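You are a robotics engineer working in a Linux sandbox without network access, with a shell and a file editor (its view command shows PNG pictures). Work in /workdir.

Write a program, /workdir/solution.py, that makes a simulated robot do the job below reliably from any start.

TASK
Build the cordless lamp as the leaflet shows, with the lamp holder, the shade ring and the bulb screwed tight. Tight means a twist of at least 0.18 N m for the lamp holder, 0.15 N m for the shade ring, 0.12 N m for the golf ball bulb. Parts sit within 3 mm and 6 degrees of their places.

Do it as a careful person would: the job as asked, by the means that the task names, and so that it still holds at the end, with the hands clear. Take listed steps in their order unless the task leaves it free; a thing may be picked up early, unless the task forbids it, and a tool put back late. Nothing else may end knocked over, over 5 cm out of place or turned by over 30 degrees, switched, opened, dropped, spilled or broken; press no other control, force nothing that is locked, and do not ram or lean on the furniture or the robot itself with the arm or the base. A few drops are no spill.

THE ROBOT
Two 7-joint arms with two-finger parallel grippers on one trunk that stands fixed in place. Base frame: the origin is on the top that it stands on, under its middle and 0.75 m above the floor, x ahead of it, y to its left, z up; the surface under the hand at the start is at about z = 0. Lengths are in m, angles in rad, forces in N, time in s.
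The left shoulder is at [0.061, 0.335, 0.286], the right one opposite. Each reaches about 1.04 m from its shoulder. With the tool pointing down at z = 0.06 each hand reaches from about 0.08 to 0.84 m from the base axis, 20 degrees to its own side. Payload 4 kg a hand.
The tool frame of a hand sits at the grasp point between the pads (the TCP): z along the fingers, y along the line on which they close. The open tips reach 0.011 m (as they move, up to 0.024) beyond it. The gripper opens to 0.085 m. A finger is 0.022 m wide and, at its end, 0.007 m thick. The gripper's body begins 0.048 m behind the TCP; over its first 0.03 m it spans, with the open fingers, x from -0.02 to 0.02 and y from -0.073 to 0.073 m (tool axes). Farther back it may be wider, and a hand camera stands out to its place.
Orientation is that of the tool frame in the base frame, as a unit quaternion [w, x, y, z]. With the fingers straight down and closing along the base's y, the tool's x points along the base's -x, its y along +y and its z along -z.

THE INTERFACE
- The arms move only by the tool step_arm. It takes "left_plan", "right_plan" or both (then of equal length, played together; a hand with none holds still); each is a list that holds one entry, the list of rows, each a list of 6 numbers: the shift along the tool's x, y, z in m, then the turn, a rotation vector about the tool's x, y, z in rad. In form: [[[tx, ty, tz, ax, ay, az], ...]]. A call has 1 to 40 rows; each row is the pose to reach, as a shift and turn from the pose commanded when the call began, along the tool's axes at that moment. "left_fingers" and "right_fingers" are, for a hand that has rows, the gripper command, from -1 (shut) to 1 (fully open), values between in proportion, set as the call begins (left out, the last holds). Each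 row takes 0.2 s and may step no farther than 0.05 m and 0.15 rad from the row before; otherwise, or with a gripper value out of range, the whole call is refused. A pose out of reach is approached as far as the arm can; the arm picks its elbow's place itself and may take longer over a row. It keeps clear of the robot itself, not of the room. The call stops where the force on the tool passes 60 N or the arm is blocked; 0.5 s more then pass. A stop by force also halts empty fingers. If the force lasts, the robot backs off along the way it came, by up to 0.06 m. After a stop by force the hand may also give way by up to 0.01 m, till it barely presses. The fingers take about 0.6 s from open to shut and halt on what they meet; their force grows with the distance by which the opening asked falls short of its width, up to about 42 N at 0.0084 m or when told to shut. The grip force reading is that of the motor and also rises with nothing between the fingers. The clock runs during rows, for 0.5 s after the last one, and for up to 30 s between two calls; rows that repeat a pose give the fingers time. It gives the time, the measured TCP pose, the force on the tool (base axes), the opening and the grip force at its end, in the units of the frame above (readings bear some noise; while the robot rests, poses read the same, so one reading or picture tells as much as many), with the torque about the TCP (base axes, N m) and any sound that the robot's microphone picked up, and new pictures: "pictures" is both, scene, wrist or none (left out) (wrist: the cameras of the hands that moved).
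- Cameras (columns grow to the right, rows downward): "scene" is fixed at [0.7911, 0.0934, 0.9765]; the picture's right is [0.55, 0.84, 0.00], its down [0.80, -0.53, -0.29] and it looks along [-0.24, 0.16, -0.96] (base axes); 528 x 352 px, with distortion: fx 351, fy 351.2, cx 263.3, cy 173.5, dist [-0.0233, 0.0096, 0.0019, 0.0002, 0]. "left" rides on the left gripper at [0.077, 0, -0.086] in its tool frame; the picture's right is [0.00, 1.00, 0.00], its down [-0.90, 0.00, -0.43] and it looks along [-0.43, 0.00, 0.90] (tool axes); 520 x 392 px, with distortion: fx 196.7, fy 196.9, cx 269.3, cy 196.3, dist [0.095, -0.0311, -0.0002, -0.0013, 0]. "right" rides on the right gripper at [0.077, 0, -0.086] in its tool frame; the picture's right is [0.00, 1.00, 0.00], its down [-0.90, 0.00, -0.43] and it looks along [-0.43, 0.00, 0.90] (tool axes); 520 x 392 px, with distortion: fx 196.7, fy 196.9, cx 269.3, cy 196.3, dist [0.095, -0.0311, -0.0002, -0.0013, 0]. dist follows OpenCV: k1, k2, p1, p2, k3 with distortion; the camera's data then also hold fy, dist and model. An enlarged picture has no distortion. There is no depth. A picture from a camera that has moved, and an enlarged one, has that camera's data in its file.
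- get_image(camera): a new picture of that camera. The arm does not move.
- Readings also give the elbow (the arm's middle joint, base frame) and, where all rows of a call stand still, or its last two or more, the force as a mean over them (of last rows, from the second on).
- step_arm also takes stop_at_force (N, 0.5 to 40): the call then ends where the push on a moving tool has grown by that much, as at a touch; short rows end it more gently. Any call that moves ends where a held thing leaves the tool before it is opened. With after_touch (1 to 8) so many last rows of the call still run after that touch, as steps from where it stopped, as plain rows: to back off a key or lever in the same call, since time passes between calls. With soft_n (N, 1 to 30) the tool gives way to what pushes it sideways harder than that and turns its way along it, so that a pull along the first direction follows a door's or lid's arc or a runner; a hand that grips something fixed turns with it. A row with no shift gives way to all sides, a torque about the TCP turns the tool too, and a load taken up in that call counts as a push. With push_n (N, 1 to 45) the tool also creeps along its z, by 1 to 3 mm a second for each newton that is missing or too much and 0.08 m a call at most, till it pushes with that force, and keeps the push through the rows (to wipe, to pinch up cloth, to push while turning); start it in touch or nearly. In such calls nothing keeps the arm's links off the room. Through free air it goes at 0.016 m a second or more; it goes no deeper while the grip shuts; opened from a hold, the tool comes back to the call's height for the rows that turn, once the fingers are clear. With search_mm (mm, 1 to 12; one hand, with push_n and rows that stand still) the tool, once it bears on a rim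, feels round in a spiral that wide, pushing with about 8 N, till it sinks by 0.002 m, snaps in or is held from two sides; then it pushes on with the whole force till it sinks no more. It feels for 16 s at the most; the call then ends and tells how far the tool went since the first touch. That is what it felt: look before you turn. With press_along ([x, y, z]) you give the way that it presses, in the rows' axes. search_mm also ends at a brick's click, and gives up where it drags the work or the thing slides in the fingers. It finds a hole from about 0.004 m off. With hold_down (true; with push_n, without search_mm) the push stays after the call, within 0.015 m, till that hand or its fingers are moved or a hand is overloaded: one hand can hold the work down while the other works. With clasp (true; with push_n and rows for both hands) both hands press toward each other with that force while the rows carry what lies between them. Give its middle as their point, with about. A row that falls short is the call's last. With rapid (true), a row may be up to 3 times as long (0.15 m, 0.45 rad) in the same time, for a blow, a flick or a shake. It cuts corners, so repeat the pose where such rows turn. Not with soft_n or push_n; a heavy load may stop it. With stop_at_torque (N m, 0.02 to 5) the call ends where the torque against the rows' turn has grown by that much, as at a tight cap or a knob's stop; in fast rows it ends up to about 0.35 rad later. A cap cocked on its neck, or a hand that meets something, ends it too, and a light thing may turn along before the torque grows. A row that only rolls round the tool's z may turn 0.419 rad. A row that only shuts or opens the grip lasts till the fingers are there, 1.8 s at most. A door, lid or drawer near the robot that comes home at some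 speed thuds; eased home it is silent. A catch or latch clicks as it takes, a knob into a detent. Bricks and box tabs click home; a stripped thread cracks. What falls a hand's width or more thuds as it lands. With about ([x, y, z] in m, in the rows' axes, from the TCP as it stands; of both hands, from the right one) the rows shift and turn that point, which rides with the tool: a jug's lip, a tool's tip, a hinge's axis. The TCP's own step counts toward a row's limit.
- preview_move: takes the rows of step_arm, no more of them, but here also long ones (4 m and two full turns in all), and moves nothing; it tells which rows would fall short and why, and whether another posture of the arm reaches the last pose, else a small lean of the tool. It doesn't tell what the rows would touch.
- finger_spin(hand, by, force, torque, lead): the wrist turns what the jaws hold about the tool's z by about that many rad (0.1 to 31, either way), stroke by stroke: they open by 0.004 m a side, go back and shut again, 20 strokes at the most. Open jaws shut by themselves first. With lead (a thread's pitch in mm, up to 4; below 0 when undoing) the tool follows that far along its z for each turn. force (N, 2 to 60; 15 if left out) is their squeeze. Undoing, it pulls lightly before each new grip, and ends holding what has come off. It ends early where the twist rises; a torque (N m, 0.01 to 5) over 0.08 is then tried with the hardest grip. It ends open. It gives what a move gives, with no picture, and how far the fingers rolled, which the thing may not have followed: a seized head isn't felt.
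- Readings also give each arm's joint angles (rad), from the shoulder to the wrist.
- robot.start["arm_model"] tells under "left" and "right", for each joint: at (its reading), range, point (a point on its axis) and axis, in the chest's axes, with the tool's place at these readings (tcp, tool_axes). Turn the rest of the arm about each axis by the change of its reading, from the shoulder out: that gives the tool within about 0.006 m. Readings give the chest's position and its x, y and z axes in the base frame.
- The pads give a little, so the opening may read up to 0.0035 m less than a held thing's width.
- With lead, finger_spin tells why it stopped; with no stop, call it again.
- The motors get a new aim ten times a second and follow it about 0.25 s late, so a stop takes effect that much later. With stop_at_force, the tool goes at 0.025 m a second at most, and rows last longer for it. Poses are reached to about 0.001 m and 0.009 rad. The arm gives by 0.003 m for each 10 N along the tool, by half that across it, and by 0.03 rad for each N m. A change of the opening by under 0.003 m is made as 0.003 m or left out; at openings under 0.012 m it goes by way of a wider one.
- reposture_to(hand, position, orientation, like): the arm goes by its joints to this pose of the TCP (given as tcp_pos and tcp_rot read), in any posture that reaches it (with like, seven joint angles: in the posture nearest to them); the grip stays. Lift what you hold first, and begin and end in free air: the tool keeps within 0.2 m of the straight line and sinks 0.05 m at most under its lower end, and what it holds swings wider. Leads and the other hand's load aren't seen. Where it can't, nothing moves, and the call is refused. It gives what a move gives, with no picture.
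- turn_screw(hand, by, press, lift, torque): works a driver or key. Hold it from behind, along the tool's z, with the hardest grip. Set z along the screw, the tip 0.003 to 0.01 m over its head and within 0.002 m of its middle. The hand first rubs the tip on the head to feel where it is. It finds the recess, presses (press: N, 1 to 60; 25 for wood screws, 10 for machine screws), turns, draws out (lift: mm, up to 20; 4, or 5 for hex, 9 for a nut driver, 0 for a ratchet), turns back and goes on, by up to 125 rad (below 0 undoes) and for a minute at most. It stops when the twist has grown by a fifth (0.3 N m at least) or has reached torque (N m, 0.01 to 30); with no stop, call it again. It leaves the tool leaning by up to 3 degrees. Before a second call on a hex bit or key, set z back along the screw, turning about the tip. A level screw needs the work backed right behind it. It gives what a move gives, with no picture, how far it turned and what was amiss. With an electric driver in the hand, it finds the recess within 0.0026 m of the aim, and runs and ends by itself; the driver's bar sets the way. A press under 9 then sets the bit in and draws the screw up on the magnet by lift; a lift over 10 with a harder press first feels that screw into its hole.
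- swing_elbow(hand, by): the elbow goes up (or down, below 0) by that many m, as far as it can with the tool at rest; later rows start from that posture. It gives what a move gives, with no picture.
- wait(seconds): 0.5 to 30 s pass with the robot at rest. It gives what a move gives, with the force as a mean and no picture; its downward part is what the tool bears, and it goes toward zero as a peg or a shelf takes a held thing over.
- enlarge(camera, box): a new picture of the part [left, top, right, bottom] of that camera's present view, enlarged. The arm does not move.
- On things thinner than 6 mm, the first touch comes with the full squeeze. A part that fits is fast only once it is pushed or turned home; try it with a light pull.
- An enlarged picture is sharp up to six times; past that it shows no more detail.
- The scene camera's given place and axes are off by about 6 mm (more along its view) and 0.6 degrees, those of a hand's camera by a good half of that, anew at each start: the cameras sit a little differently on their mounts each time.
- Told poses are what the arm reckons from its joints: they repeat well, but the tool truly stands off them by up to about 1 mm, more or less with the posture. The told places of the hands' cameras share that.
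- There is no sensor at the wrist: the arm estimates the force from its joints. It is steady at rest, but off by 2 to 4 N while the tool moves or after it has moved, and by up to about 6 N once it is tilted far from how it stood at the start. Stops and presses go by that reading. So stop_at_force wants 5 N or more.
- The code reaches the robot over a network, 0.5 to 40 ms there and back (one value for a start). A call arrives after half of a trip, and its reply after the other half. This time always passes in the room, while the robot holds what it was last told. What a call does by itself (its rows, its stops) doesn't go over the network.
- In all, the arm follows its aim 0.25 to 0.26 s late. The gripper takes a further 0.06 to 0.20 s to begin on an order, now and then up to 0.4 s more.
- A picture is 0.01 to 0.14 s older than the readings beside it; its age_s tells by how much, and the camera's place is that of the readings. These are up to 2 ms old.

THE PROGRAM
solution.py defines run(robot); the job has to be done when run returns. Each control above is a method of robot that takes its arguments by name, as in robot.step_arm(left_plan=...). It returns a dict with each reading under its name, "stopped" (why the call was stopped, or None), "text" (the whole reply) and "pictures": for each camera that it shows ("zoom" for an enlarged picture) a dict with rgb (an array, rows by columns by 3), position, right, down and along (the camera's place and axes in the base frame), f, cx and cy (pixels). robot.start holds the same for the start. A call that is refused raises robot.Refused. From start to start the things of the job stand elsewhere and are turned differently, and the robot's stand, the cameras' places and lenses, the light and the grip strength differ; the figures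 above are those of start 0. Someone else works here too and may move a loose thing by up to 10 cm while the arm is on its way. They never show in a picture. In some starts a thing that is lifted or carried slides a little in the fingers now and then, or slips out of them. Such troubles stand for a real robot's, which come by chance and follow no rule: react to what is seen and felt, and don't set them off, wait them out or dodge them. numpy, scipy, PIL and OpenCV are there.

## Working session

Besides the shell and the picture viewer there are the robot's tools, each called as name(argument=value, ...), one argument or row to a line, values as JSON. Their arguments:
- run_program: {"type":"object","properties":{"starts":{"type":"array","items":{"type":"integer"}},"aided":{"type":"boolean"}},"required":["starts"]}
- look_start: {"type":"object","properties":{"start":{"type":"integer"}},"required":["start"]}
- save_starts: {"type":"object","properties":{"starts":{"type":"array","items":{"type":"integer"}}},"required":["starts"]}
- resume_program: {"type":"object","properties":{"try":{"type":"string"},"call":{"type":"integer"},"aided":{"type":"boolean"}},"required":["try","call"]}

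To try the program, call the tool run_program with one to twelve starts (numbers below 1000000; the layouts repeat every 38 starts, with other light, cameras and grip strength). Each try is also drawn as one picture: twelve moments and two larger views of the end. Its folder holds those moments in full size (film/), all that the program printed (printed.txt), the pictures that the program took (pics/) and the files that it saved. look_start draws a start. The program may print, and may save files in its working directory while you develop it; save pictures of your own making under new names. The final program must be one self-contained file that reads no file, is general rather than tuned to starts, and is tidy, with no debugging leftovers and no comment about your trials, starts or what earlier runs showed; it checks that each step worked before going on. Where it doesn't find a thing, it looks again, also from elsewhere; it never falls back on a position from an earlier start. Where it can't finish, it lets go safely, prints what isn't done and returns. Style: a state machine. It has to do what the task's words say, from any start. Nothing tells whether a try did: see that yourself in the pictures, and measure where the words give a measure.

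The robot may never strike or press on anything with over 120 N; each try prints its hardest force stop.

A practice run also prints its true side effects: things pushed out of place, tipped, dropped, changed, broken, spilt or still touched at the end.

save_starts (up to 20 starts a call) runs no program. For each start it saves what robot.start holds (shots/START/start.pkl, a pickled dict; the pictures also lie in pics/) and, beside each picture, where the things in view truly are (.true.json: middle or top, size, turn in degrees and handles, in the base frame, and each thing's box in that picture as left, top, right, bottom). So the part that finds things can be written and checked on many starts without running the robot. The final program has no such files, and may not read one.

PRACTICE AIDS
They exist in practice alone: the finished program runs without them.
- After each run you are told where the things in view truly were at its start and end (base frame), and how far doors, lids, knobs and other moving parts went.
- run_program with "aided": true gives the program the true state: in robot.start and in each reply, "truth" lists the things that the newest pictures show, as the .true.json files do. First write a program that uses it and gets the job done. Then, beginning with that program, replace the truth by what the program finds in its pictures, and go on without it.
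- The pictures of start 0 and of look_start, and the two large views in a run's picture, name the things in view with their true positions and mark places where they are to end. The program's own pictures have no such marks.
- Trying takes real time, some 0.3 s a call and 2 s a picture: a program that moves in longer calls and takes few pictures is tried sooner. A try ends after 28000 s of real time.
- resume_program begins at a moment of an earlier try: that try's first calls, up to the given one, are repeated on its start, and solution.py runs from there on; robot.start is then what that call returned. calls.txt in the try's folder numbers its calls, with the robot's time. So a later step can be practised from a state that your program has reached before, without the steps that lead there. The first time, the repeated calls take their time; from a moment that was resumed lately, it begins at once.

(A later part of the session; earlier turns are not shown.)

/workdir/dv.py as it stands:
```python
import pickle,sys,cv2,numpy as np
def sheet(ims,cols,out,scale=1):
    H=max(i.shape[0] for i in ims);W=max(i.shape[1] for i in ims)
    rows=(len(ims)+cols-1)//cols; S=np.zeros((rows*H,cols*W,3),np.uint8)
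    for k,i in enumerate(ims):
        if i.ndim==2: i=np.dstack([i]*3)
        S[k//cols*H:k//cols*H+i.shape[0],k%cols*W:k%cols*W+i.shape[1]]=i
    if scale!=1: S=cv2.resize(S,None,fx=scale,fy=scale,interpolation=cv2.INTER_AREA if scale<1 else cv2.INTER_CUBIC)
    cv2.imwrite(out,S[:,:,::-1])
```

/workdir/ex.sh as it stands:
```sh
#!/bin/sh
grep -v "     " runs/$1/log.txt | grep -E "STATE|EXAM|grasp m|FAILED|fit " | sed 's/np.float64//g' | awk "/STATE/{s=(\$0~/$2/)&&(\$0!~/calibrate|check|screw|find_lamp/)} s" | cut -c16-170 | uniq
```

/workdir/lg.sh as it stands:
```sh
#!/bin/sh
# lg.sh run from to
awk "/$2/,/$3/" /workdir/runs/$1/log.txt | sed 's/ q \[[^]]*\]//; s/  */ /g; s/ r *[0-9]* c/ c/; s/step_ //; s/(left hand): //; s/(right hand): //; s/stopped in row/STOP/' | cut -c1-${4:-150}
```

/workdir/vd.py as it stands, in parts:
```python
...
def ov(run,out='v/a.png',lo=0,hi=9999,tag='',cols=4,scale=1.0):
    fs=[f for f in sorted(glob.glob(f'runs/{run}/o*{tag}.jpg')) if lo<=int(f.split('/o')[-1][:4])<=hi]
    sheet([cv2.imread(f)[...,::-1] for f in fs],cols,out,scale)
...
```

run_program(
  starts=[29,52,42,27,108,53,20,22,117,30,23,112],
  aided=true,
)

```text
start 29: the program ran to its end; ended at 999 s after 515 calls; force stops 0; side effects: none; picture: runs/037_start29/film.png
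truly, at the start (base frame, m): lamp base middle [0.456, 0.314, 0.114], turned -30.0 degrees; foot collar middle [0.645, 0.338, 0.014], turned 146.0 degrees; large crystal ball middle [0.652, 0.131, 0.031], turned -125.0 degrees; spacer middle [0.774, 0.251, 0.011], turned 146.0 degrees; medium crystal ball middle [0.737, 0.199, 0.027], turned 78.0 degrees; spacer middle [0.535, 0.182, 0.011], turned 146.0 degrees; small crystal ball middle [0.598, 0.205, 0.022], turned 35.0 degrees; neck sleeve middle [0.775, 0.323, 0.012], turned 118.0 degrees; drum shade middle [0.243, 0.426, 0.05], turned -89.0 degrees; lamp holder middle [0.4, 0.529, 0.034], turned 146.0 degrees; shade ring middle [0.333, 0.573, 0.013], turned 146.0 degrees; golf ball bulb middle [0.239, 0.604, 0.023], turned 142.0 degrees; cordless lamp leaflet middle [0.272, 0.112, 0.133], turned 141.0 degrees; lamp shade tray middle [0.278, 0.49, 0.012], turned 146.0 degrees; lamp stem tray middle [0.652, 0.213, 0.008], turned 146.0 degrees
truly, at the end (base frame, m): lamp base middle [0.455, 0.314, 0.114], turned -51.0 degrees; foot collar middle [0.456, 0.315, 0.029], turned 80.0 degrees; large crystal ball middle [0.455, 0.314, 0.064], turned -171.0 degrees; spacer middle [0.456, 0.314, 0.151], turned 51.0 degrees; medium crystal ball middle [0.456, 0.314, 0.123], turned 44.0 degrees; spacer middle [0.456, 0.315, 0.096], turned -172.0 degrees; small crystal ball middle [0.456, 0.314, 0.174], turned 28.0 degrees; neck sleeve middle [0.455, 0.313, 0.203], turned -27.0 degrees; drum shade middle [0.455, 0.314, 0.262], turned 66.0 degrees; lamp holder middle [0.455, 0.314, 0.244], turned -62.0 degrees; shade ring middle [0.455, 0.314, 0.26], turned -136.0 degrees; golf ball bulb middle [0.455, 0.314, 0.282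], turned -26.0 degrees
The lamp is built.
done 11 sim 998.8 real 2771 again {'10:ALIGN': 2}

start 52: the program ran to its end; ended at 983 s after 521 calls; force stops 0; side effects: none; picture: runs/037_start52/film.png
truly, at the start (base frame, m): lamp base middle [0.461, 0.166, 0.114], turned -80.0 degrees; foot collar middle [0.652, 0.134, 0.014], turned 124.0 degrees; large crystal ball middle [0.536, -0.034, 0.031], turned 124.0 degrees; spacer middle [0.718, -0.003, 0.011], turned 1.0 degrees; medium crystal ball middle [0.621, -0.064, 0.027], turned 107.0 degrees; spacer middle [0.492, 0.032, 0.011], turned 124.0 degrees; small crystal ball middle [0.578, 0.066, 0.022], turned 124.0 degrees; neck sleeve middle [0.806, -0.008, 0.012], turned -89.0 degrees; drum shade middle [0.318, 0.403, 0.05], turned 61.0 degrees; lamp holder middle [0.521, 0.416, 0.034], turned 127.0 degrees; shade ring middle [0.473, 0.48, 0.013], turned 127.0 degrees; golf ball bulb middle [0.398, 0.545, 0.023], turned -36.0 degrees; storm peg middle [0.535, -0.698, 0.243], turned -155.0 degrees; storm peg middle [0.568, -0.748, 0.243], turned -140.0 degrees; parcel label middle [0.535, -0.699, 0.125], turned -146.0 degrees; peg tray middle [0.585, -0.773, 0.237], turned -146.0 degrees
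truly, at the end (base frame, m): lamp base middle [0.465, 0.167, 0.114], turned -103.0 degrees; foot collar middle [0.464, 0.167, 0.029], turned 52.0 degrees; large crystal ball middle [0.465, 0.168, 0.064], turned 96.0 degrees; spacer middle [0.465, 0.167, 0.151], turned -161.0 degrees; medium crystal ball middle [0.465, 0.168, 0.123], turned 71.0 degrees; spacer middle [0.465, 0.167, 0.096], turned 77.0 degrees; small crystal ball middle [0.465, 0.168, 0.174], turned 111.0 degrees; neck sleeve middle [0.465, 0.168, 0.203], turned -176.0 degrees; drum shade middle [0.465, 0.166, 0.262], turned 133.0 degrees; lamp holder middle [0.465, 0.167, 0.244], turned -120.0 degrees; shade ring middle [0.465, 0.167, 0.26], turned -104.0 degrees; golf ball bulb middle [0.465, 0.167, 0.282], turned 45.0 degrees
The lamp is built.
done 11 sim 983.2 real 2749 again {'10:ALIGN': 2}

start 42: the program ran to its end; ended at 976 s after 498 calls; force stops 0; side effects: none; picture: runs/037_start42/film.png
truly, at the start (base frame, m): lamp base middle [0.49, -0.403, 0.114], turned 1.0 degrees; foot collar middle [0.451, -0.605, 0.014], turned 39.0 degrees; large crystal ball middle [0.21, -0.528, 0.031], turned 117.0 degrees; spacer middle [0.315, -0.688, 0.011], turned -174.0 degrees; medium crystal ball middle [0.324, -0.597, 0.027], turned 82.0 degrees; spacer middle [0.336, -0.454, 0.011], turned 39.0 degrees; small crystal ball middle [0.377, -0.536, 0.022], turned 39.0 degrees; neck sleeve middle [0.404, -0.678, 0.017], turned -82.0 degrees; drum shade middle [0.693, -0.255, 0.05], turned 63.0 degrees; lamp holder middle [0.707, -0.421, 0.034], turned 36.0 degrees; shade ring middle [0.772, -0.374, 0.013], turned 36.0 degrees; golf ball bulb middle [0.836,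 -0.327, 0.032], turned 36.0 degrees; cordless lamp leaflet middle [0.369, -0.152, 0.133], turned 33.0 degrees; lamp stem tray middle [0.33, -0.574, 0.008], turned 39.0 degrees; lamp shade tray middle [0.713, -0.293, 0.012], turned 36.0 degrees; teal shorts middle [0.827, -0.015, 0.036], its own corners (two of the hem, then the upper outer ends) [[0.764, -0.011, 0.006], [0.844, -0.089, 0.006], [0.835, -0.116, 0.03], [0.727, -0.034, 0.01]], the middle of its top edge [0.869, -0.09, 0.05], 19% lying open
truly, at the end (base frame, m): lamp base middle [0.492, -0.4, 0.114], turned -31.0 degrees; large crystal ball middle [0.493, -0.4, 0.064], turned 41.0 degrees; medium crystal ball middle [0.492, -0.401, 0.123], turned -85.0 degrees; spacer middle [0.493, -0.401, 0.096], turned -11.0 degrees; small crystal ball middle [0.493, -0.4, 0.174], turned -14.0 degrees; neck sleeve middle [0.492, -0.401, 0.203], turned 33.0 degrees; drum shade middle [0.492, -0.401, 0.262], turned 87.0 degrees; lamp holder middle [0.492, -0.4, 0.244], turned -25.0 degrees; shade ring middle [0.492, -0.4, 0.26], turned -145.0 degrees; golf ball bulb middle [0.492, -0.4, 0.282], turned 92.0 degrees
The lamp is built.
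done 11 sim 976.4 real 2615 again {}

start 27: the program ran to its end; ended at 1132 s after 592 calls; force stops 0; side effects: none; picture: runs/037_start27/film.png
truly, at the start (base frame, m): lamp base middle [0.483, -0.485, 0.114], turned -80.0 degrees; foot collar middle [0.4, -0.614, 0.014], turned 37.0 degrees; large crystal ball middle [0.18, -0.555, 0.031], turned 63.0 degrees; spacer middle [0.263, -0.679, 0.011], turned 179.0 degrees; medium crystal ball middle [0.28, -0.601, 0.027], turned 31.0 degrees; spacer middle [0.29, -0.459, 0.011], turned 37.0 degrees; small crystal ball middle [0.326, -0.504, 0.022], turned -162.0 degrees; neck sleeve middle [0.243, -0.754, 0.012], turned -125.0 degrees; drum shade middle [0.627, -0.271, 0.05], turned 35.0 degrees; lamp holder middle [0.652, -0.444, 0.034], turned 35.0 degrees; shade ring middle [0.714, -0.358, 0.013], turned -154.0 degrees; golf ball bulb middle [0.774, -0.319, 0.023], turned 119.0 degrees; cordless lamp leaflet middle [0.317, -0.173, 0.133], turned 40.0 degrees; lamp stem tray middle [0.28, -0.579, 0.008], turned 37.0 degrees
truly, at the end (base frame, m): lamp base middle [0.478, -0.487, 0.114], turned -149.0 degrees; large crystal ball middle [0.478, -0.487, 0.064], turned 175.0 degrees; medium crystal ball middle [0.478, -0.488, 0.123], turned -170.0 degrees; spacer middle [0.479, -0.488, 0.096], turned 6.0 degrees; small crystal ball middle [0.478, -0.487, 0.174], turned 156.0 degrees; neck sleeve middle [0.478, -0.487, 0.203], turned -161.0 degrees; drum shade middle [0.479, -0.487, 0.262], turned 89.0 degrees; lamp holder middle [0.478, -0.487, 0.244], turned -154.0 degrees; shade ring middle [0.478, -0.487, 0.26], turned -16.0 degrees; golf ball bulb middle [0.478, -0.487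, 0.282], turned -7.0 degrees; cordless lamp leaflet middle [0.317, -0.173, 0.133], turned 40.0 degrees
The lamp is built.
done 11 sim 1132.3 real 3070 again {'1:FIND': 2, '1:GRASP': 2, '1:ALIGN': 4, '1:LOWER': 4, '1:SET_DOWN': 1, '10:ALIGN': 2}

start 108: the program ran to its end; ended at 1353 s after 638 calls; force stops 0; side effects: none; picture: runs/037_start108/film.png
truly, at the start (base frame, m): lamp base middle [0.501, 0.267, 0.114], turned -62.0 degrees; foot collar middle [0.64, 0.189, 0.014], turned 127.0 degrees; large crystal ball middle [0.637, 0.054, 0.031], turned -61.0 degrees; spacer middle [0.732, 0.065, 0.011], turned 127.0 degrees; medium crystal ball middle [0.643, -0.072, 0.023], turned 49.0 degrees; spacer middle [0.485, 0.079, 0.011], turned 127.0 degrees; small crystal ball middle [0.569, 0.117, 0.022], turned 127.0 degrees; neck sleeve middle [0.736, 0.01, 0.012], turned -62.0 degrees; drum shade middle [0.257, 0.432, 0.05], turned 31.0 degrees; lamp holder middle [0.458, 0.438, 0.034], turned 127.0 degrees; shade ring middle [0.389, 0.496, 0.013], turned 64.0 degrees; golf ball bulb middle [0.377, 0.603, 0.022], turned -169.0 degrees; storm peg middle [0.566, -0.648, 0.243], turned -152.0 degrees; parcel label middle [0.566, -0.648, 0.125], turned -143.0 degrees; storm peg middle [0.602, -0.696, 0.243], turned -137.0 degrees; peg tray middle [0.62, -0.72, 0.237], turned -143.0 degrees
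truly, at the end (base frame, m): lamp base middle [0.51, 0.295, 0.114], turned -138.0 degrees; foot collar middle [0.511, 0.295, 0.029], turned 27.0 degrees; large crystal ball middle [0.511, 0.295, 0.064], turned -151.0 degrees; medium crystal ball middle [0.51, 0.295, 0.123], turned -162.0 degrees; spacer middle [0.511, 0.295, 0.096], turned 37.0 degrees; small crystal ball middle [0.509, 0.295, 0.174], turned -131.0 degrees; neck sleeve middle [0.51, 0.295, 0.203], turned -18.0 degrees; drum shade middle [0.509, 0.295, 0.262], turned 102.0 degrees; lamp holder middle [0.51, 0.295, 0.244], turned 173.0 degrees; shade ring middle [0.51, 0.295, 0.26], turned 116.0 degrees; golf ball bulb middle [0.51, 0.295, 0.282], turned 4.0 degrees
The lamp is built.
done 11 sim 1352.7 real 3604 again {'3:FIND': 5, '3:GRASP': 4, '3:ALIGN': 4, '3:LOWER': 2, '3:CHECK': 2, '3:SET_DOWN': 1, '3:RECOVER': 1, '10:ALIGN': 2}

start 53: the program ran to its end; ended at 1046 s after 520 calls; force stops 0; side effects: none; picture: runs/037_start53/film.png
truly, at the start (base frame, m): lamp base middle [0.396, -0.305, 0.114], turned -18.0 degrees; foot collar middle [0.428, -0.512, 0.014], turned 52.0 degrees; large crystal ball middle [0.323, -0.528, 0.031], turned 46.0 degrees; spacer middle [0.333, -0.635, 0.011], turned 52.0 degrees; medium crystal ball middle [0.188, -0.533, 0.027], turned 100.0 degrees; spacer middle [0.281, -0.392, 0.011], turned 52.0 degrees; small crystal ball middle [0.369, -0.444, 0.022], turned -44.0 degrees; neck sleeve middle [0.307, -0.599, 0.017], turned 140.0 degrees; drum shade middle [0.578, -0.094, 0.05], turned -141.0 degrees; lamp holder middle [0.632, -0.268, 0.034], turned 51.0 degrees; shade ring middle [0.711, -0.213, 0.013], turned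 -121.0 degrees; golf ball bulb middle [0.741, -0.118, 0.024], turned -134.0 degrees; cordless lamp leaflet middle [0.296, -0.039, 0.133], turned 46.0 degrees; lamp stem tray middle [0.303, -0.511, 0.008], turned 52.0 degrees; lamp shade tray middle [0.603, -0.143, 0.012], turned 51.0 degrees; teal shorts middle [0.655, 0.149, 0.036], its own corners (two of the hem, then the upper outer ends) [[0.593, 0.139, 0.006], [0.689, 0.081, 0.006], [0.687, 0.053, 0.03], [0.563, 0.108, 0.01]], the middle of its top edge [0.714, 0.086, 0.05], 19% lying open
truly, at the end (base frame, m): lamp base middle [0.397, -0.304, 0.114], turned -75.0 degrees; foot collar middle [0.398, -0.303, 0.029], turned -129.0 degrees; large crystal ball middle [0.397, -0.303, 0.064], turned -128.0 degrees; medium crystal ball middle [0.397, -0.303, 0.123], turned -59.0 degrees; spacer middle [0.398, -0.304, 0.096], turned 142.0 degrees; small crystal ball middle [0.398, -0.304, 0.174], turned -61.0 degrees; neck sleeve middle [0.397, -0.303, 0.203], turned -50.0 degrees; drum shade middle [0.397, -0.305, 0.262], turned 167.0 degrees; lamp holder middle [0.397, -0.304, 0.244], turned -85.0 degrees; shade ring middle [0.397, -0.304, 0.26], turned -64.0 degrees; golf ball bulb middle [0.397, -0.304, 0.282], turned 66.0 degrees
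The lamp is built.
done 11 sim 1046.4 real 2801 again {'10:ALIGN': 2}

start 20: the program ran to its end; ended at 912 s after 484 calls; force stops 0; side effects: none; picture: runs/037_start20/film.png
truly, at the start (base frame, m): lamp base middle [0.418, 0.299, 0.114], turned 43.0 degrees; foot collar middle [0.606, 0.271, 0.014], turned 140.0 degrees; large crystal ball middle [0.556, 0.034, 0.031], turned 178.0 degrees; spacer middle [0.716, 0.145, 0.011], turned -34.0 degrees; medium crystal ball middle [0.624, 0.149, 0.027], turned -89.0 degrees; spacer middle [0.481, 0.128, 0.011], turned 140.0 degrees; small crystal ball middle [0.57, 0.199, 0.022], turned -153.0 degrees; neck sleeve middle [0.763, 0.134, 0.012], turned 75.0 degrees; drum shade middle [0.212, 0.463, 0.05], turned -30.0 degrees; lamp holder middle [0.379, 0.498, 0.034], turned 141.0 degrees; shade ring middle [0.317, 0.548, 0.013], turned 141.0 degrees; golf ball bulb middle [0.254, 0.598, 0.032], turned 141.0 degrees; cordless lamp leaflet middle [0.239, 0.065, 0.133], turned 141.0 degrees; lamp shade tray middle [0.254, 0.47, 0.012], turned 141.0 degrees; lamp stem tray middle [0.6, 0.146, 0.008], turned 140.0 degrees
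truly, at the end (base frame, m): lamp base middle [0.421, 0.3, 0.114], turned -18.0 degrees; foot collar middle [0.42, 0.3, 0.029], turned 28.0 degrees; large crystal ball middle [0.421, 0.3, 0.064], turned 110.0 degrees; spacer middle [0.42, 0.3, 0.151], turned -109.0 degrees; medium crystal ball middle [0.421, 0.3, 0.123], turned 176.0 degrees; spacer middle [0.421, 0.3, 0.096], turned 125.0 degrees; small crystal ball middle [0.42, 0.299, 0.174], turned 140.0 degrees; neck sleeve middle [0.421, 0.299, 0.203], turned -34.0 degrees; drum shade middle [0.421, 0.3, 0.262], turned -18.0 degrees; lamp holder middle [0.421, 0.3, 0.244], turned -39.0 degrees; shade ring middle [0.421, 0.3, 0.26], turned 98.0 degrees; golf ball bulb middle [0.421, 0.3, 0.282], turned -15.0 degrees
The lamp is built.
done 11 sim 911.8 real 2450 again {}

start 22: the program ran to its end; ended at 1025 s after 516 calls; force stops 0; side effects: none; picture: runs/037_start22/film.png
truly, at the start (base frame, m): lamp base middle [0.398, 0.194, 0.114], turned -151.0 degrees; foot collar middle [0.611, 0.155, 0.014], turned 124.0 degrees; large crystal ball middle [0.533, -0.094, 0.031], turned 41.0 degrees; spacer middle [0.698, 0.027, 0.011], turned 124.0 degrees; medium crystal ball middle [0.574, 0.022, 0.027], turned -79.0 degrees; spacer middle [0.451, 0.052, 0.011], turned 124.0 degrees; small crystal ball middle [0.534, 0.226, 0.017], turned 54.0 degrees; neck sleeve middle [0.702, -0.038, 0.012], turned -104.0 degrees; drum shade middle [0.275, 0.436, 0.05], turned -24.0 degrees; lamp holder middle [0.455, 0.424, 0.034], turned 124.0 degrees; shade ring middle [0.41, 0.491, 0.013], turned 124.0 degrees; golf ball bulb middle [0.4, 0.549, 0.021], turned -148.0 degrees;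 cordless lamp leaflet middle [0.185, 0.073, 0.133], turned 118.0 degrees; lamp shade tray middle [0.328, 0.434, 0.012], turned 124.0 degrees; lamp stem tray middle [0.57, 0.037, 0.008], turned 124.0 degrees
truly, at the end (base frame, m): lamp base middle [0.402, 0.194, 0.114], turned 145.0 degrees; foot collar middle [0.403, 0.194, 0.029], turned 10.0 degrees; large crystal ball middle [0.403, 0.195, 0.064], turned -64.0 degrees; spacer middle [0.402, 0.193, 0.151], turned -6.0 degrees; medium crystal ball middle [0.403, 0.194, 0.123], turned 161.0 degrees; spacer middle [0.403, 0.194, 0.096], turned -138.0 degrees; small crystal ball middle [0.403, 0.194, 0.174], turned 155.0 degrees; neck sleeve middle [0.402, 0.194, 0.203], turned 143.0 degrees; drum shade middle [0.401, 0.194, 0.262], turned 25.0 degrees; lamp holder middle [0.402, 0.194, 0.244], turned -152.0 degrees; shade ring middle [0.402, 0.194, 0.26], turned 161.0 degrees; golf ball bulb middle [0.402, 0.194, 0.282], turned -172.0 degrees
The lamp is built.
done 11 sim 1024.8 real 2796 again {'10:ALIGN': 2}

start 117: the program ran to its end; ended at 1004 s after 526 calls; force stops 0; side effects: none; picture: runs/037_start117/film.png
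truly, at the start (base frame, m): lamp base middle [0.466, 0.222, 0.114], turned 24.0 degrees; foot collar middle [0.621, 0.123, 0.014], turned 121.0 degrees; large crystal ball middle [0.481, -0.072, 0.031], turned -107.0 degrees; spacer middle [0.674, 0.026, 0.011], turned 131.0 degrees; medium crystal ball middle [0.582, -0.042, 0.027], turned -164.0 degrees; spacer middle [0.457, 0.028, 0.011], turned 121.0 degrees; small crystal ball middle [0.544, 0.058, 0.022], turned 121.0 degrees; neck sleeve middle [0.682, -0.075, 0.012], turned -169.0 degrees; drum shade middle [0.298, 0.395, 0.05], turned 64.0 degrees; lamp holder middle [0.491, 0.394, 0.034], turned 121.0 degrees; shade ring middle [0.449, 0.463, 0.013], turned 121.0 degrees; golf ball bulb middle [0.385, 0.552, 0.022], turned -48.0 degrees; lamp shade tray middle [0.364, 0.41, 0.012], turned 121.0 degrees; lamp stem tray middle [0.575, 0.007, 0.008], turned 121.0 degrees; cordless lamp leaflet middle [0.192, 0.051, 0.133], turned 121.0 degrees
truly, at the end (base frame, m): lamp base middle [0.466, 0.223, 0.114], turned -52.0 degrees; foot collar middle [0.467, 0.223, 0.029], turned -18.0 degrees; large crystal ball middle [0.467, 0.223, 0.064], turned -148.0 degrees; medium crystal ball middle [0.466, 0.223, 0.123], turned 70.0 degrees; spacer middle [0.466, 0.222, 0.096], turned 174.0 degrees; small crystal ball middle [0.467, 0.224, 0.174], turned 49.0 degrees; neck sleeve middle [0.467, 0.224, 0.203], turned 100.0 degrees; drum shade middle [0.466, 0.224, 0.262], turned -171.0 degrees; lamp holder middle [0.466, 0.223, 0.244], turned -15.0 degrees; shade ring middle [0.466, 0.223, 0.26], turned -118.0 degrees; golf ball bulb middle [0.466, 0.223, 0.282], turned -29.0 degrees
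The lamp is built.
done 11 sim 1004.0 real 2779 again {'10:FIND': 2, '10:GRASP': 2, '10:SET_DOWN': 1, '10:ALIGN': 2}

start 30: the program ran to its end; ended at 1000 s after 519 calls; force stops 0; side effects: none; picture: runs/037_start30/film.png
truly, at the start (base frame, m): lamp base middle [0.486, 0.279, 0.114], turned -53.0 degrees; foot collar middle [0.63, 0.217, 0.014], turned 134.0 degrees; large crystal ball middle [0.581, 0.081, 0.031], turned 143.0 degrees; spacer middle [0.667, 0.116, 0.011], turned -22.0 degrees; medium crystal ball middle [0.648, 0.011, 0.027], turned -18.0 degrees; spacer middle [0.49, 0.089, 0.011], turned 134.0 degrees; small crystal ball middle [0.532, 0.148, 0.022], turned -57.0 degrees; neck sleeve middle [0.762, 0.047, 0.012], turned 17.0 degrees; drum shade middle [0.268, 0.428, 0.05], turned 30.0 degrees; lamp holder middle [0.442, 0.457, 0.034], turned 137.0 degrees; shade ring middle [0.383, 0.512, 0.013], turned 137.0 degrees; golf ball bulb middle [0.368, 0.587, 0.023], turned -89.0 degrees; parcel label middle [0.661, -0.623, 0.125], turned -136.0 degrees; storm peg middle [0.701, -0.666, 0.243], turned -130.0 degrees; peg tray middle [0.722, -0.687, 0.237], turned -136.0 degrees; label feeder middle [0.679, -0.642, 0.088], turned -136.0 degrees
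truly, at the end (base frame, m): lamp base middle [0.486, 0.278, 0.114], turned -106.0 degrees; foot collar middle [0.487, 0.278, 0.029], turned 57.0 degrees; large crystal ball middle [0.487, 0.278, 0.064], turned 88.0 degrees; medium crystal ball middle [0.487, 0.279, 0.123], turned -80.0 degrees; spacer middle [0.486, 0.277, 0.096], turned 42.0 degrees; small crystal ball middle [0.486, 0.278, 0.174], turned -167.0 degrees; neck sleeve middle [0.486, 0.277, 0.203], turned 83.0 degrees; drum shade middle [0.487, 0.278, 0.262], turned 134.0 degrees; lamp holder middle [0.486, 0.278, 0.244], turned -129.0 degrees; shade ring middle [0.486, 0.278, 0.26], turned 27.0 degrees; golf ball bulb middle [0.486, 0.278, 0.282], turned -29.0 degrees
The lamp is built.
done 11 sim 999.5 real 2686 again {'10:ALIGN': 2}

start 23: the program ran to its end; ended at 1062 s after 515 calls; force stops 0; side effects: none; picture: runs/037_start23/film.png
truly, at the start (base frame, m): lamp base middle [0.352, -0.253, 0.114], turned 126.0 degrees; foot collar middle [0.424, -0.464, 0.014], turned 57.0 degrees; large crystal ball middle [0.185, -0.462, 0.031], turned 106.0 degrees; spacer middle [0.342, -0.517, 0.011], turned -6.0 degrees; medium crystal ball middle [0.292, -0.472, 0.027], turned -50.0 degrees; spacer middle [0.267, -0.356, 0.011], turned 57.0 degrees; small crystal ball middle [0.496, -0.315, 0.017], turned -170.0 degrees; neck sleeve middle [0.404, -0.549, 0.017], turned 61.0 degrees; drum shade middle [0.566, -0.025, 0.05], turned -50.0 degrees; lamp holder middle [0.614, -0.209, 0.034], turned 55.0 degrees; shade ring middle [0.659, -0.143, 0.013], turned 55.0 degrees; golf ball bulb middle [0.717, -0.114, 0.023], turned 171.0 degrees; lamp stem tray middle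 [0.299, -0.472, 0.008], turned 57.0 degrees; cordless lamp leaflet middle [0.206, -0.057, 0.133], turned 50.0 degrees; lamp shade tray middle [0.577, -0.086, 0.012], turned 55.0 degrees; teal shorts middle [0.598, 0.214, 0.036], its own corners (two of the hem, then the upper outer ends) [[0.537, 0.199, 0.006], [0.637, 0.149, 0.006], [0.637, 0.12, 0.03], [0.509, 0.166, 0.01]], the middle of its top edge [0.661, 0.156, 0.05], 19% lying open
truly, at the end (base frame, m): lamp base middle [0.353, -0.253, 0.114], turned 83.0 degrees; foot collar middle [0.354, -0.253, 0.029], turned -123.0 degrees; large crystal ball middle [0.354, -0.254, 0.064], turned 27.0 degrees; spacer middle [0.353, -0.254, 0.151], turned -154.0 degrees; medium crystal ball middle [0.352, -0.253, 0.123], turned 176.0 degrees; spacer middle [0.353, -0.253, 0.096], turned 32.0 degrees; small crystal ball middle [0.352, -0.253, 0.174], turned -11.0 degrees; neck sleeve middle [0.353, -0.254, 0.203], turned -134.0 degrees; drum shade middle [0.354, -0.254, 0.262], turned -35.0 degrees; lamp holder middle [0.353, -0.253, 0.244], turned 57.0 degrees; shade ring middle [0.353, -0.253, 0.26], turned -119.0 degrees; golf ball bulb middle [0.353, -0.253, 0.282], turned -141.0 degrees
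The lamp is built.
done 11 sim 1062.3 real 2883 again {'10:ALIGN': 2}

start 112: the program ran to its end; ended at 953 s after 503 calls; force stops 0; side effects: none; picture: runs/037_start112/film.png
truly, at the start (base frame, m): lamp base middle [0.513, 0.269, 0.114], turned 53.0 degrees; foot collar middle [0.68, 0.234, 0.014], turned 130.0 degrees; large crystal ball middle [0.62, -0.002, 0.031], turned 143.0 degrees; spacer middle [0.756, 0.081, 0.011], turned -177.0 degrees; medium crystal ball middle [0.698, 0.059, 0.027], turned 130.0 degrees; spacer middle [0.532, 0.115, 0.011], turned 130.0 degrees; small crystal ball middle [0.632, 0.193, 0.022], turned -100.0 degrees; neck sleeve middle [0.699, 0.148, 0.017], turned 143.0 degrees; drum shade middle [0.307, 0.48, 0.05], turned 10.0 degrees; lamp holder middle [0.495, 0.478, 0.034], turned 128.0 degrees; shade ring middle [0.473, 0.561, 0.013], turned -17.0 degrees; golf ball bulb middle [0.409, 0.562, 0.023], turned -109.0 degrees; storm peg middle [0.659, -0.605, 0.243], turned -149.0 degrees; storm peg middle [0.698, -0.651, 0.243], turned -134.0 degrees; parcel label middle [0.66, -0.606, 0.125], turned -140.0 degrees; peg tray middle [0.718, -0.674, 0.237], turned -140.0 degrees
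truly, at the end (base frame, m): lamp base middle [0.513, 0.267, 0.114], turned 20.0 degrees; foot collar middle [0.513, 0.268, 0.029], turned 109.0 degrees; large crystal ball middle [0.513, 0.268, 0.064], turned 76.0 degrees; medium crystal ball middle [0.514, 0.267, 0.123], turned 89.0 degrees; spacer middle [0.513, 0.267, 0.096], turned 58.0 degrees; small crystal ball middle [0.513, 0.268, 0.174], turned -127.0 degrees; neck sleeve middle [0.513, 0.268, 0.203], turned 40.0 degrees; drum shade middle [0.512, 0.268, 0.262], turned 143.0 degrees; lamp holder middle [0.513, 0.267, 0.244], turned -12.0 degrees; shade ring middle [0.513, 0.267, 0.26], turned -28.0 degrees; golf ball bulb middle [0.513, 0.267, 0.282], turned -73.0 degrees
The lamp is built.
done 11 sim 953.3 real 2618 again {'10:ALIGN': 2}
```

```bash
cd /workdir && python3 t59.py 037; ./ex.sh 037_start108 'medium ball' | head -90
```

```text
037_start29   grip 18 18 19 ang  42   7  -1 shade +4 +2 -3 .34 .21 .25 .35(8)  | .07 .23 .22 .25(4)  | .17 .24 .20(3)     
037_start52   grip 18 19 20 ang  42   8   0 shade +6 +4 -4 .23 .31 .25 .39(8)  | .09 .20 .25 .22(4)  | .21 .39 .32(3)     
037_start42   grip 19 19 20 ang  47   9   0 shade +5 +0 -2 .29 .39 .38 .41(6)  | .09 .21 .18 .24(4)  | .25 .14 .30(3)     
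037_start27   grip 21 22 19 ang  43   7   1 shade +6 +0 -2 .36 .34 .40 .44(8)  | .20 .16 .14 .30(4)  | .15 .31 .36(3)     
037_start30   grip 23 23 18 ang  48  10   0 shade +5 +1 +0 .26 .46 .45 .38(8)  | .14 .23 .23 .28(6)  | .22 .24 .20(3)     
037_start112  grip 25 25 22 ang  48   9  -1 shade +8 +4 +3 .28 .36 .45 .39(6)  | .03 .15 .30 .29(4)  | .39 .20 .25(3)     
037_start23   grip 29 29 20 ang  50   9   0 shade +6 +3 +2 .28 .43 .45 .41(6)  | .05 .22 .22 .33(4)  | .24 .26 .32(3)     
037_start22   grip 31 31 21 ang  50   9   0 shade +4 +1 +0 .28 .40 .48 .41(6)  | .03 .41 .14 .23(4)  | .15 .28 .15(3)     
037_start53   grip 35 32 18 ang  49   8   0 shade +4 +3 +2 .33 .32 .44 .50(6)  | .06 .23 .27 .24(4)  | .27 .21 .13(3)     
037_start108  grip 37 34 22 ang  46   9   0 shade +7 +1 +0 .32 .40 .41 .51(6)  | .07 .30 .23 .25(4)  | .21 .23 .28(3)     
037_start20   grip 40 37 20 ang  48  10   0 shade +5 +0 +0 .29 .34 .46 .50(6)  | .11 .33 .24(3)      | .36 .38 .27(3)     
037_start117  grip 42 38 33 ang  48   9   1 shade +5 +2 +1 .31 .39 .41 .51(6)  | .22 .19 .18 .31(5)  | .19 .38 .26(3)     
c128] STATE find medium ball 3
c132] STATE grasp medium ball 3
c132]   grasp merit 4.35 head -53 tilt 48 open 64 p [637.6 -65.3  30.1]
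c135]   fit medium ball 0.8 moved [-0.   0.5 -0. ] at [642.9 -72.1  21.9] err [-0.1 -0.1 -1.1] tilt 6.0/6
c141]   fit medium ball 0.17 moved [-2.3  0.3  0. ] at [640.2 -72.3  56.6] err [-4.8  1.7 17.6] tilt 6.5/4
c141] STATE align medium ball 3
c144]   fit rod tip 0.65 moved [-0.3 -1.6  0. ] at [500.7 266.6 223. ] err [ -0.3  -1.4 109. ] tilt 0.0/0
c146]   fit medium ball 0.24 moved [-4.6 -2.7 -0.3] at [496.  261.9 267. ] err [-5.  -7.1 17. ] tilt 1.3/3
c148]   fit medium ball 0.27 moved [-3.1  0.1  0.3] at [497.5 267.1 256.1] err [-3.5 -4.9 16.1] tilt 0.5/15
c149] STATE lower medium ball 3
c171] STATE find medium ball 3
c171] STATE examine medium ball 3
c173]   EXAM [('spacer', (0.01))] at [354.8 560.8  15.6] err [-154.2  268.8  -80.4] tilt 50.9/0
c175]   EXAM [('shade ring', 1.0), ('small ball', 0.0)] at [388.5 495.6  12.3] err [-0.5 -0.4 -0.7] tilt 2.6/0
c177]   EXAM [('bulb', 0.72), ('neck sleeve', (0.44))] at [373.5 614.5  20.5] err [-3.5 11.5 -1.5] tilt 59.7/90
c179]   EXAM [('neck sleeve', 0.8)] at [733.9  11.1  13.5] err [-2.1  1.1  1.5] tilt 0.9/0
c181]   EXAM [('small ball', 0.89), ('bulb', 0.01), ('shade ring', 0.0)] at [567.9 117.6  21.1] err [-1.1  0.6 -0.9] tilt 1.4/0
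c183]   EXAM [('lamp holder', 0.87), ('small ball', (0.19)), ('neck sleeve', (0.17))] at [457.5 437.7  34.1] err [-0.5 -0.3  0.1] tilt 0.2/0
c185]   EXAM [('spacer', 0.83)] at [732.3  64.8   9.5] err [ 0.3 -0.2 -1.5] tilt 0.3/0
c188]   EXAM [] []
c191]   EXAM [] []
c194]   EXAM [] []
c196]   EXAM [] []
c196] STATE survey medium ball 3
c200] STATE find medium ball 3
c204] STATE grasp medium ball 3
c204]   grasp merit 3.02 head 31 tilt -18 open 64 p [299.  215.1  35.3]
c207]   fit medium ball 0.49 moved [-0.2 -0.9 -0.2] at [294.4 214.4  23.8] err [-0.6 -0.6 -0.2] tilt 51.3/101
c213]   fit medium ball 0.57 moved [-0.1  0.5 -0.5] at [294.2 214.1  58.6] err [-0.8  0.1  0.6] tilt 75.4/101
c213] STATE align medium ball 3
c213] STATE set_down medium ball 3
c213]   grasp merit 3.96 head -168 tilt -38 open 64 p [582.2 372.4  33. ]
c217] STATE find medium ball 3
c221] STATE grasp medium ball 3
c221]   grasp merit 4.63 head 97 tilt -46 open 64 p [587.4 380.5  31.8]
c224]   fit medium ball 0.5 moved [ 0.4 -0.3 -0.6] at [593.2 372.7  23.4] err [ 0.2 -0.3  0.4] tilt 84.3/100
c230]   fit medium ball 0.55 moved [0.3 0.2 0.3] at [593.5 372.8  58.5] err [ 0.5 -1.2  0.5] tilt 79.1/100
c230] STATE align medium ball 3
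c231]   TRAVEL FAILED [521.5 369.4 280.8]
c231] STATE recover medium ball 3
c237] STATE find medium ball 3
c241] STATE grasp medium ball 3
c241]   grasp merit 4.34 head -72 tilt 15 open 64 p [690.  288.2  35.7]
c245]   fit medium ball 0.74 moved [ 0.3  0.4 -0.4] at [691.3 285.6  23.6] err [-0.7  0.6 -0.4] tilt 34.9/37
c251]   fit medium ball 0.72 moved [ 0.5 -0.  -0.7] at [691.1 286.1  57.6] err [ 0.1  1.1 -0.4] tilt 36.5/37
c251] STATE align medium ball 3
c255]   fit rod tip 0.73 moved [-0.7 -0.3  0. ] at [508.3 290.7 223. ] err [ -0.7  -1.3 109. ] tilt 0.0/0
c257]   fit medium ball 0.69 moved [-0.1 -0.6  0.6] at [507.8 289.9 265.4] err [-0.2 -0.1 -0.6] tilt 3.8/4
c259]   fit medium ball 0.7 moved [0. 0. 0.] at [508.2 290.6 257.5] err [ 0.2 -0.4 -0.5] tilt 0.4/1
c260] STATE lower medium ball 3
```

```bash
cd /workdir && ./ex.sh 037_start27 'large ball' | head -70
```

```text
c75] STATE find large ball 1
c79] STATE grasp large ball 1
c79]   grasp merit 1.48 head -56 tilt -49 open 72 p [ 184.7 -561.5   38.2]
c82]   fit large ball 0.76 moved [-0.5 -0.2  0.4] at [ 179.5 -555.1   31.6] err [-0.5 -0.1  0.6] tilt 1.4/0
c88]   fit large ball 0.7 moved [-1.3 -0.3 -0.1] at [ 178.7 -555.6   66.4] err [-0.3  0.4  0.4] tilt 1.5/0
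c88] STATE align large ball 1
c90]   fit rod tip 0.77 moved [-0.1  0.5  0. ] at [ 483.  -484.2  223. ] err [  0.    0.8 109. ] tilt 0.0/0
c92]   fit large ball 0.59 moved [ 0.3  0.9 -0.4] at [ 483.4 -484.1  268.2] err [0.4 0.9 0.2] tilt 0.2/7
c93] STATE lower large ball 1
c104] STATE align large ball 1
c106]   fit rod tip 0.81 moved [-1.1  0.6  0. ] at [ 481.9 -483.6  223. ] err [ -0.1   1.4 109. ] tilt 0.0/0
c108]   fit large ball 0.66 moved [ 0.7  0.7 -0.1] at [ 483.3 -483.6  267.9] err [ 0.3  1.4 -0.1] tilt 0.3/7
c109] STATE lower large ball 1
c117] STATE align large ball 1
c119]   fit rod tip 0.4 moved [-2.9  2.9  0. ] at [ 479.  -480.7  223. ] err [  0.    2.3 109. ] tilt 0.0/0
c120]   fit lamp base 0.72 moved [-4.9 -1.9  0. ] at [ 477.1 -485.5   10. ] err [  -1.9   -2.5 -104. ] tilt 0.0/0
c122]   fit rod tip 0.74 moved [1.9 3.7 0. ] at [ 479.  -481.7  223. ] err [  0.    1.3 109. ] tilt 0.0/0
c124]   fit large ball 0.62 moved [ 0.4  0.5 -0.3] at [ 479.2 -481.5  268.6] err [0.2 1.5 0.6] tilt 0.2/6
c125] STATE lower large ball 1
c133] STATE set_down large ball 1
c133]   grasp merit 4.10 head -105 tilt 50 open 72 p [ 552.1 -582.1   32.9]
c139] STATE find large ball 1
c143] STATE grasp large ball 1
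c143]   grasp merit 4.10 head 29 tilt 50 open 72 p [ 544.1 -593.5   32.9]
c146]   fit large ball 0.88 moved [ 0.1  0.  -0.3] at [ 551.4 -589.6   25.7] err [ 0.4  0.4 -0.3] tilt 0.1/0
c152]   fit large ball 0.83 moved [ 0.4 -1.4 -0.4] at [ 551.4 -590.2   61.3] err [ 0.4  0.8 -0.7] tilt 1.1/1
c152] STATE align large ball 1
c155]   fit rod tip 0.79 moved [-0.3 -0.2  0. ] at [ 478.7 -482.   223. ] err [  0.7   0.  109. ] tilt 0.0/0
c157]   fit large ball 0.63 moved [-0.1 -0.1  0.5] at [ 478.7 -482.3  268.5] err [-0.3  0.7 -0.5] tilt 2.5/1
c159]   fit large ball 0.65 moved [-0.  -0.1  0.2] at [ 478.1 -481.5  263.1] err [0.1 0.5 0.1] tilt 1.2/2
c160] STATE lower large ball 1
```

```bash
cd /workdir; ./lg.sh 037_start108 ' c135\]' ' c172\]' 170; python3 - <<'E'
from vd import *
ov('037_start108','v/a.png',135,150,cols=3)
E
```

```text
[ 281.9 c135] fit medium ball 0.8 moved [-0. 0.5 -0. ] at [642.9 -72.1 21.9] err [-0.1 -0.1 -1.1] tilt 6.0/6
[ 282.7 c136] 1 {} p [638.6 -65. 86.1] F [0.2 0.4 1.3] Mz 0.14 w 63.9 0.1 
[ 285.1 c137] 9 {'t_force': 7} p [638.7 -65.3 40.8] F [-0.4 -2.7 0. ] Mz 0.37 w 63.9 0.1 
[ 286.4 c138] 4 {'t_force': 7} p [638.6 -65.2 31.6] F [1.3 0.7 0.4] Mz 0.04 w 63.9 0.1 
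[ 288.1 c139] 4 {'fingers': -0.106} p [638.5 -65.1 31.5] F [1. 0.7 0.4] Mz 0.07 w 46.9 37.4 
[ 289.8 c140] 6 {} p [638.4 -65.5 66.4] F [ 1. -0.3 -0.4] Mz -0.08 w 44.9 33.5 
[ 289.8 c141] fit medium ball 0.17 moved [-2.3 0.3 0. ] at [640.2 -72.3 56.6] err [-4.8 1.7 17.6] tilt 6.5/4
[ 289.8 c141] held True (array([-17.3, 0.7, 26.4]), array([ 0.767, -0.002, -0.642]))
[ 289.8 c141] STATE align medium ball 3
[ 297.1 c142] 32 {} p [481.8 189.2 277.7] F [ 2.5 -0.2 1.3] Mz 0.28 w 44.9 33.2 
[ 299.0 c143] swing 0 {'by': 0.3} p [482.6 189.5 278.1] F [ 0.5 0.2 -1.2] Mz -0.06 w 44.9 33.7 left hand out of reach, approached as far as the arm can: row 1
[ 299.0 c144] fit rod tip 0.65 moved [-0.3 -1.6 0. ] at [500.7 266.6 223. ] err [ -0.3 -1.4 109. ] tilt 0.0/0
[ 301.2 c145] 8 {} p [498. 255.7 276.2] F [-1.1 -4.1 7.7] Mz 0.11 w 44.9 33.1 
[ 301.2 c146] fit medium ball 0.24 moved [-4.6 -2.7 -0.3] at [496. 261.9 267. ] err [-5. -7.1 17. ] tilt 1.3/3
[ 301.2 c146] held True (array([-17.3, 0.7, 26.4]), array([ 0.767, -0.002, -0.642]))
[ 302.5 c147] 3 {} p [497.8 258.3 264.7] F [ 0. -3.4 4.1] Mz 0.11 w 44.9 33.3 
[ 302.5 c148] fit medium ball 0.27 moved [-3.1 0.1 0.3] at [497.5 267.1 256.1] err [-3.5 -4.9 16.1] tilt 0.5/15
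[ 302.5 c148] held True (array([-17.3, 0.7, 26.4]), array([ 0.767, -0.002, -0.642]))
[ 303.6 c149] 2 {} p [497.7 258.9 265.5] F [ 0.7 -3. 2.4] Mz 0.14 w 44.9 33.0 
[ 303.6 c149] STATE lower medium ball 3
[ 304.3 c150] 1 {} p [498.1 258.5 262.3] F [-0.4 -3.8 2.9] Mz 0.19 w 44.9 33.7 
[ 306.4 c151] 8 {'t_force': 7} p [498.2 258. 251. ] F [ 0.9 -3.4 2.3] Mz 0.2 w 44.9 23.4 
[ 311.1 c152] 23 {'t_force': 7} p [497.5 253.3 157.5] F [-0.6 -4.5 1.5] Mz 0.12 w 44.9 23.1 STOP 21 the force on the tool changed by as much as was asked; the commanded p
[ 312.2 c153] 5 {'t_force': 7} p [497.1 251.8 156.5] F [ 0.1 -5.4 1.6] Mz 0.01 w 44.9 23.4 STOP 3 the force on the tool changed by as much as was asked; the commanded pos
[ 313.2 c154] 5 {'t_force': 7} p [497.2 249.5 156.1] F [-1.6 -5.4 2.5] Mz -0.03 w 44.9 23.5 STOP 3 the force on the tool changed by as much as was asked; the commanded po
[ 314.3 c155] 5 {'t_force': 7} p [497.7 250.5 153.9] F [0.1 1. 0.8] Mz -0.19 w 44.9 23.0 STOP 3 the force on the tool changed by as much as was asked; the commanded pose 
[ 318.1 c156] 26 {'t_force': 7} p [497.2 250.8 142.8] F [-0.1 -2.1 -0.5] Mz 0.03 w 44.9 23.1 STOP 16 the force on the tool changed by as much as was asked; the commanded 
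[ 319.4 c157] 3 {'fingers': 0.318} p [498. 253.1 142.6] F [0. 0.1 0.1] Mz 0.0 w 55.8 0.0 
[ 320.7 c158] 4 {} p [497.7 252.8 183.1] F [ 1.6 1.5 -0.1] Mz -0.2 w 55.8 0.0 
[ 320.7 c158] STATE check medium ball 3
[ 329.3 c159] 40 {} p [403.9 401.6 252.7] F [-0.4 -0.5 -0.2] Mz 0.05 w 55.8 0.0 
[ 330.0 c160] 1 {} p [403.9 401.5 252.7] F [-0.5 -0.5 -0.2] Mz 0.07 w 55.8 0.0 
[ 330.0 c161] fit medium ball 0.14 moved [-2.7 8.6 -0. ] at [498. 275.2 123.5] err [203. 60.2 99.5] tilt 0.0/101
[ 330.0 c161] fit spacer 0.11 moved [ 6.9 2.6 -0. ] at [507.6 269.2 96. ] err [ -1.4 -22.8 -0. ] tilt 0.0/0
[ 330.0 c162] fit lamp base 0.82 moved [ 8.4 24.5 -0. ] at [509.1 291. 10. ] err [ 0.1 -1. -104. ] tilt 0.0/0
[ 335.8 c163] 25 {} p [531.2 311. 332.7] F [-1. 0.3 0.3] Mz 0.02 w 55.8 0.1 
[ 335.8 c164] fit medium ball 0.05 moved [ 4.7 -4.3 0. ] at [513.7 286.7 123.5] err [218.7 71.7 99.5] tilt 0.0/101
[ 335.8 c164] fit spacer 0.64 moved [-0.7 0.8 -0. ] at [508.4 291.9 96. ] err [-0.6 -0.1 -0. ] tilt 0.0/0
[ 335.8 c165] fit lamp base 0.84 moved [-1.1 -0.1 -0. ] at [507.9 291. 10. ] err [ -1.1 -1. -104. ] tilt 0.0/0
[ 339.7 c166] 16 {} p [389.7 303.9 295.9] F [ 0.6 -0.3 0.5] Mz -0.03 w 55.8 0.1 
[ 339.7 c167] fit medium ball 0.17 moved [-8.2 9. -0. ] at [500.9 300. 123.5] err [205.9 85. 99.5] tilt 0.0/101
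[ 339.7 c167] fit spacer 0.59 moved [-0.8 1.4 0. ] at [508.2 292.4 96. ] err [-0.8 0.4 0. ] tilt 0.0/0
[ 339.7 c168] fit lamp base 0.88 moved [-0.8 0.8 -0. ] at [508.2 291.8 10. ] err [ -0.8 -0.2 -104. ] tilt 0.0/0
[ 343.6 c169] 14 {} p [397.2 198.2 276.6] F [ 0.8 1.8 -0.3] Mz -0.13 w 55.8 0.1 
[ 343.6 c170] fit medium ball 0.03 moved [ 3.5 -8. 0. ] at [512.6 283.1 123.5] err [217.6 68.1 99.5] tilt 0.0/101
[ 343.6 c170] fit spacer 0.54 moved [-1. 1. -0.] at [508. 292.1 96. ] err [-1. 0.1 -0. ] tilt 0.0/0
[ 343.6 c171] fit lamp base 0.88 moved [-1.1 0.5 -0. ] at [508. 291.6 10. ] err [ -1. -0.4 -104. ] tilt 0.0/0
[ 343.6 c171] STATE find medium ball 3
[ 343.6 c171] STATE examine medium ball 3
[ 348.1 c172] 19 {} p [378.5 581. 175.8] F [ 2.9 -0.3 0.5] Mz -0.07 w 55.8 0.1 
```

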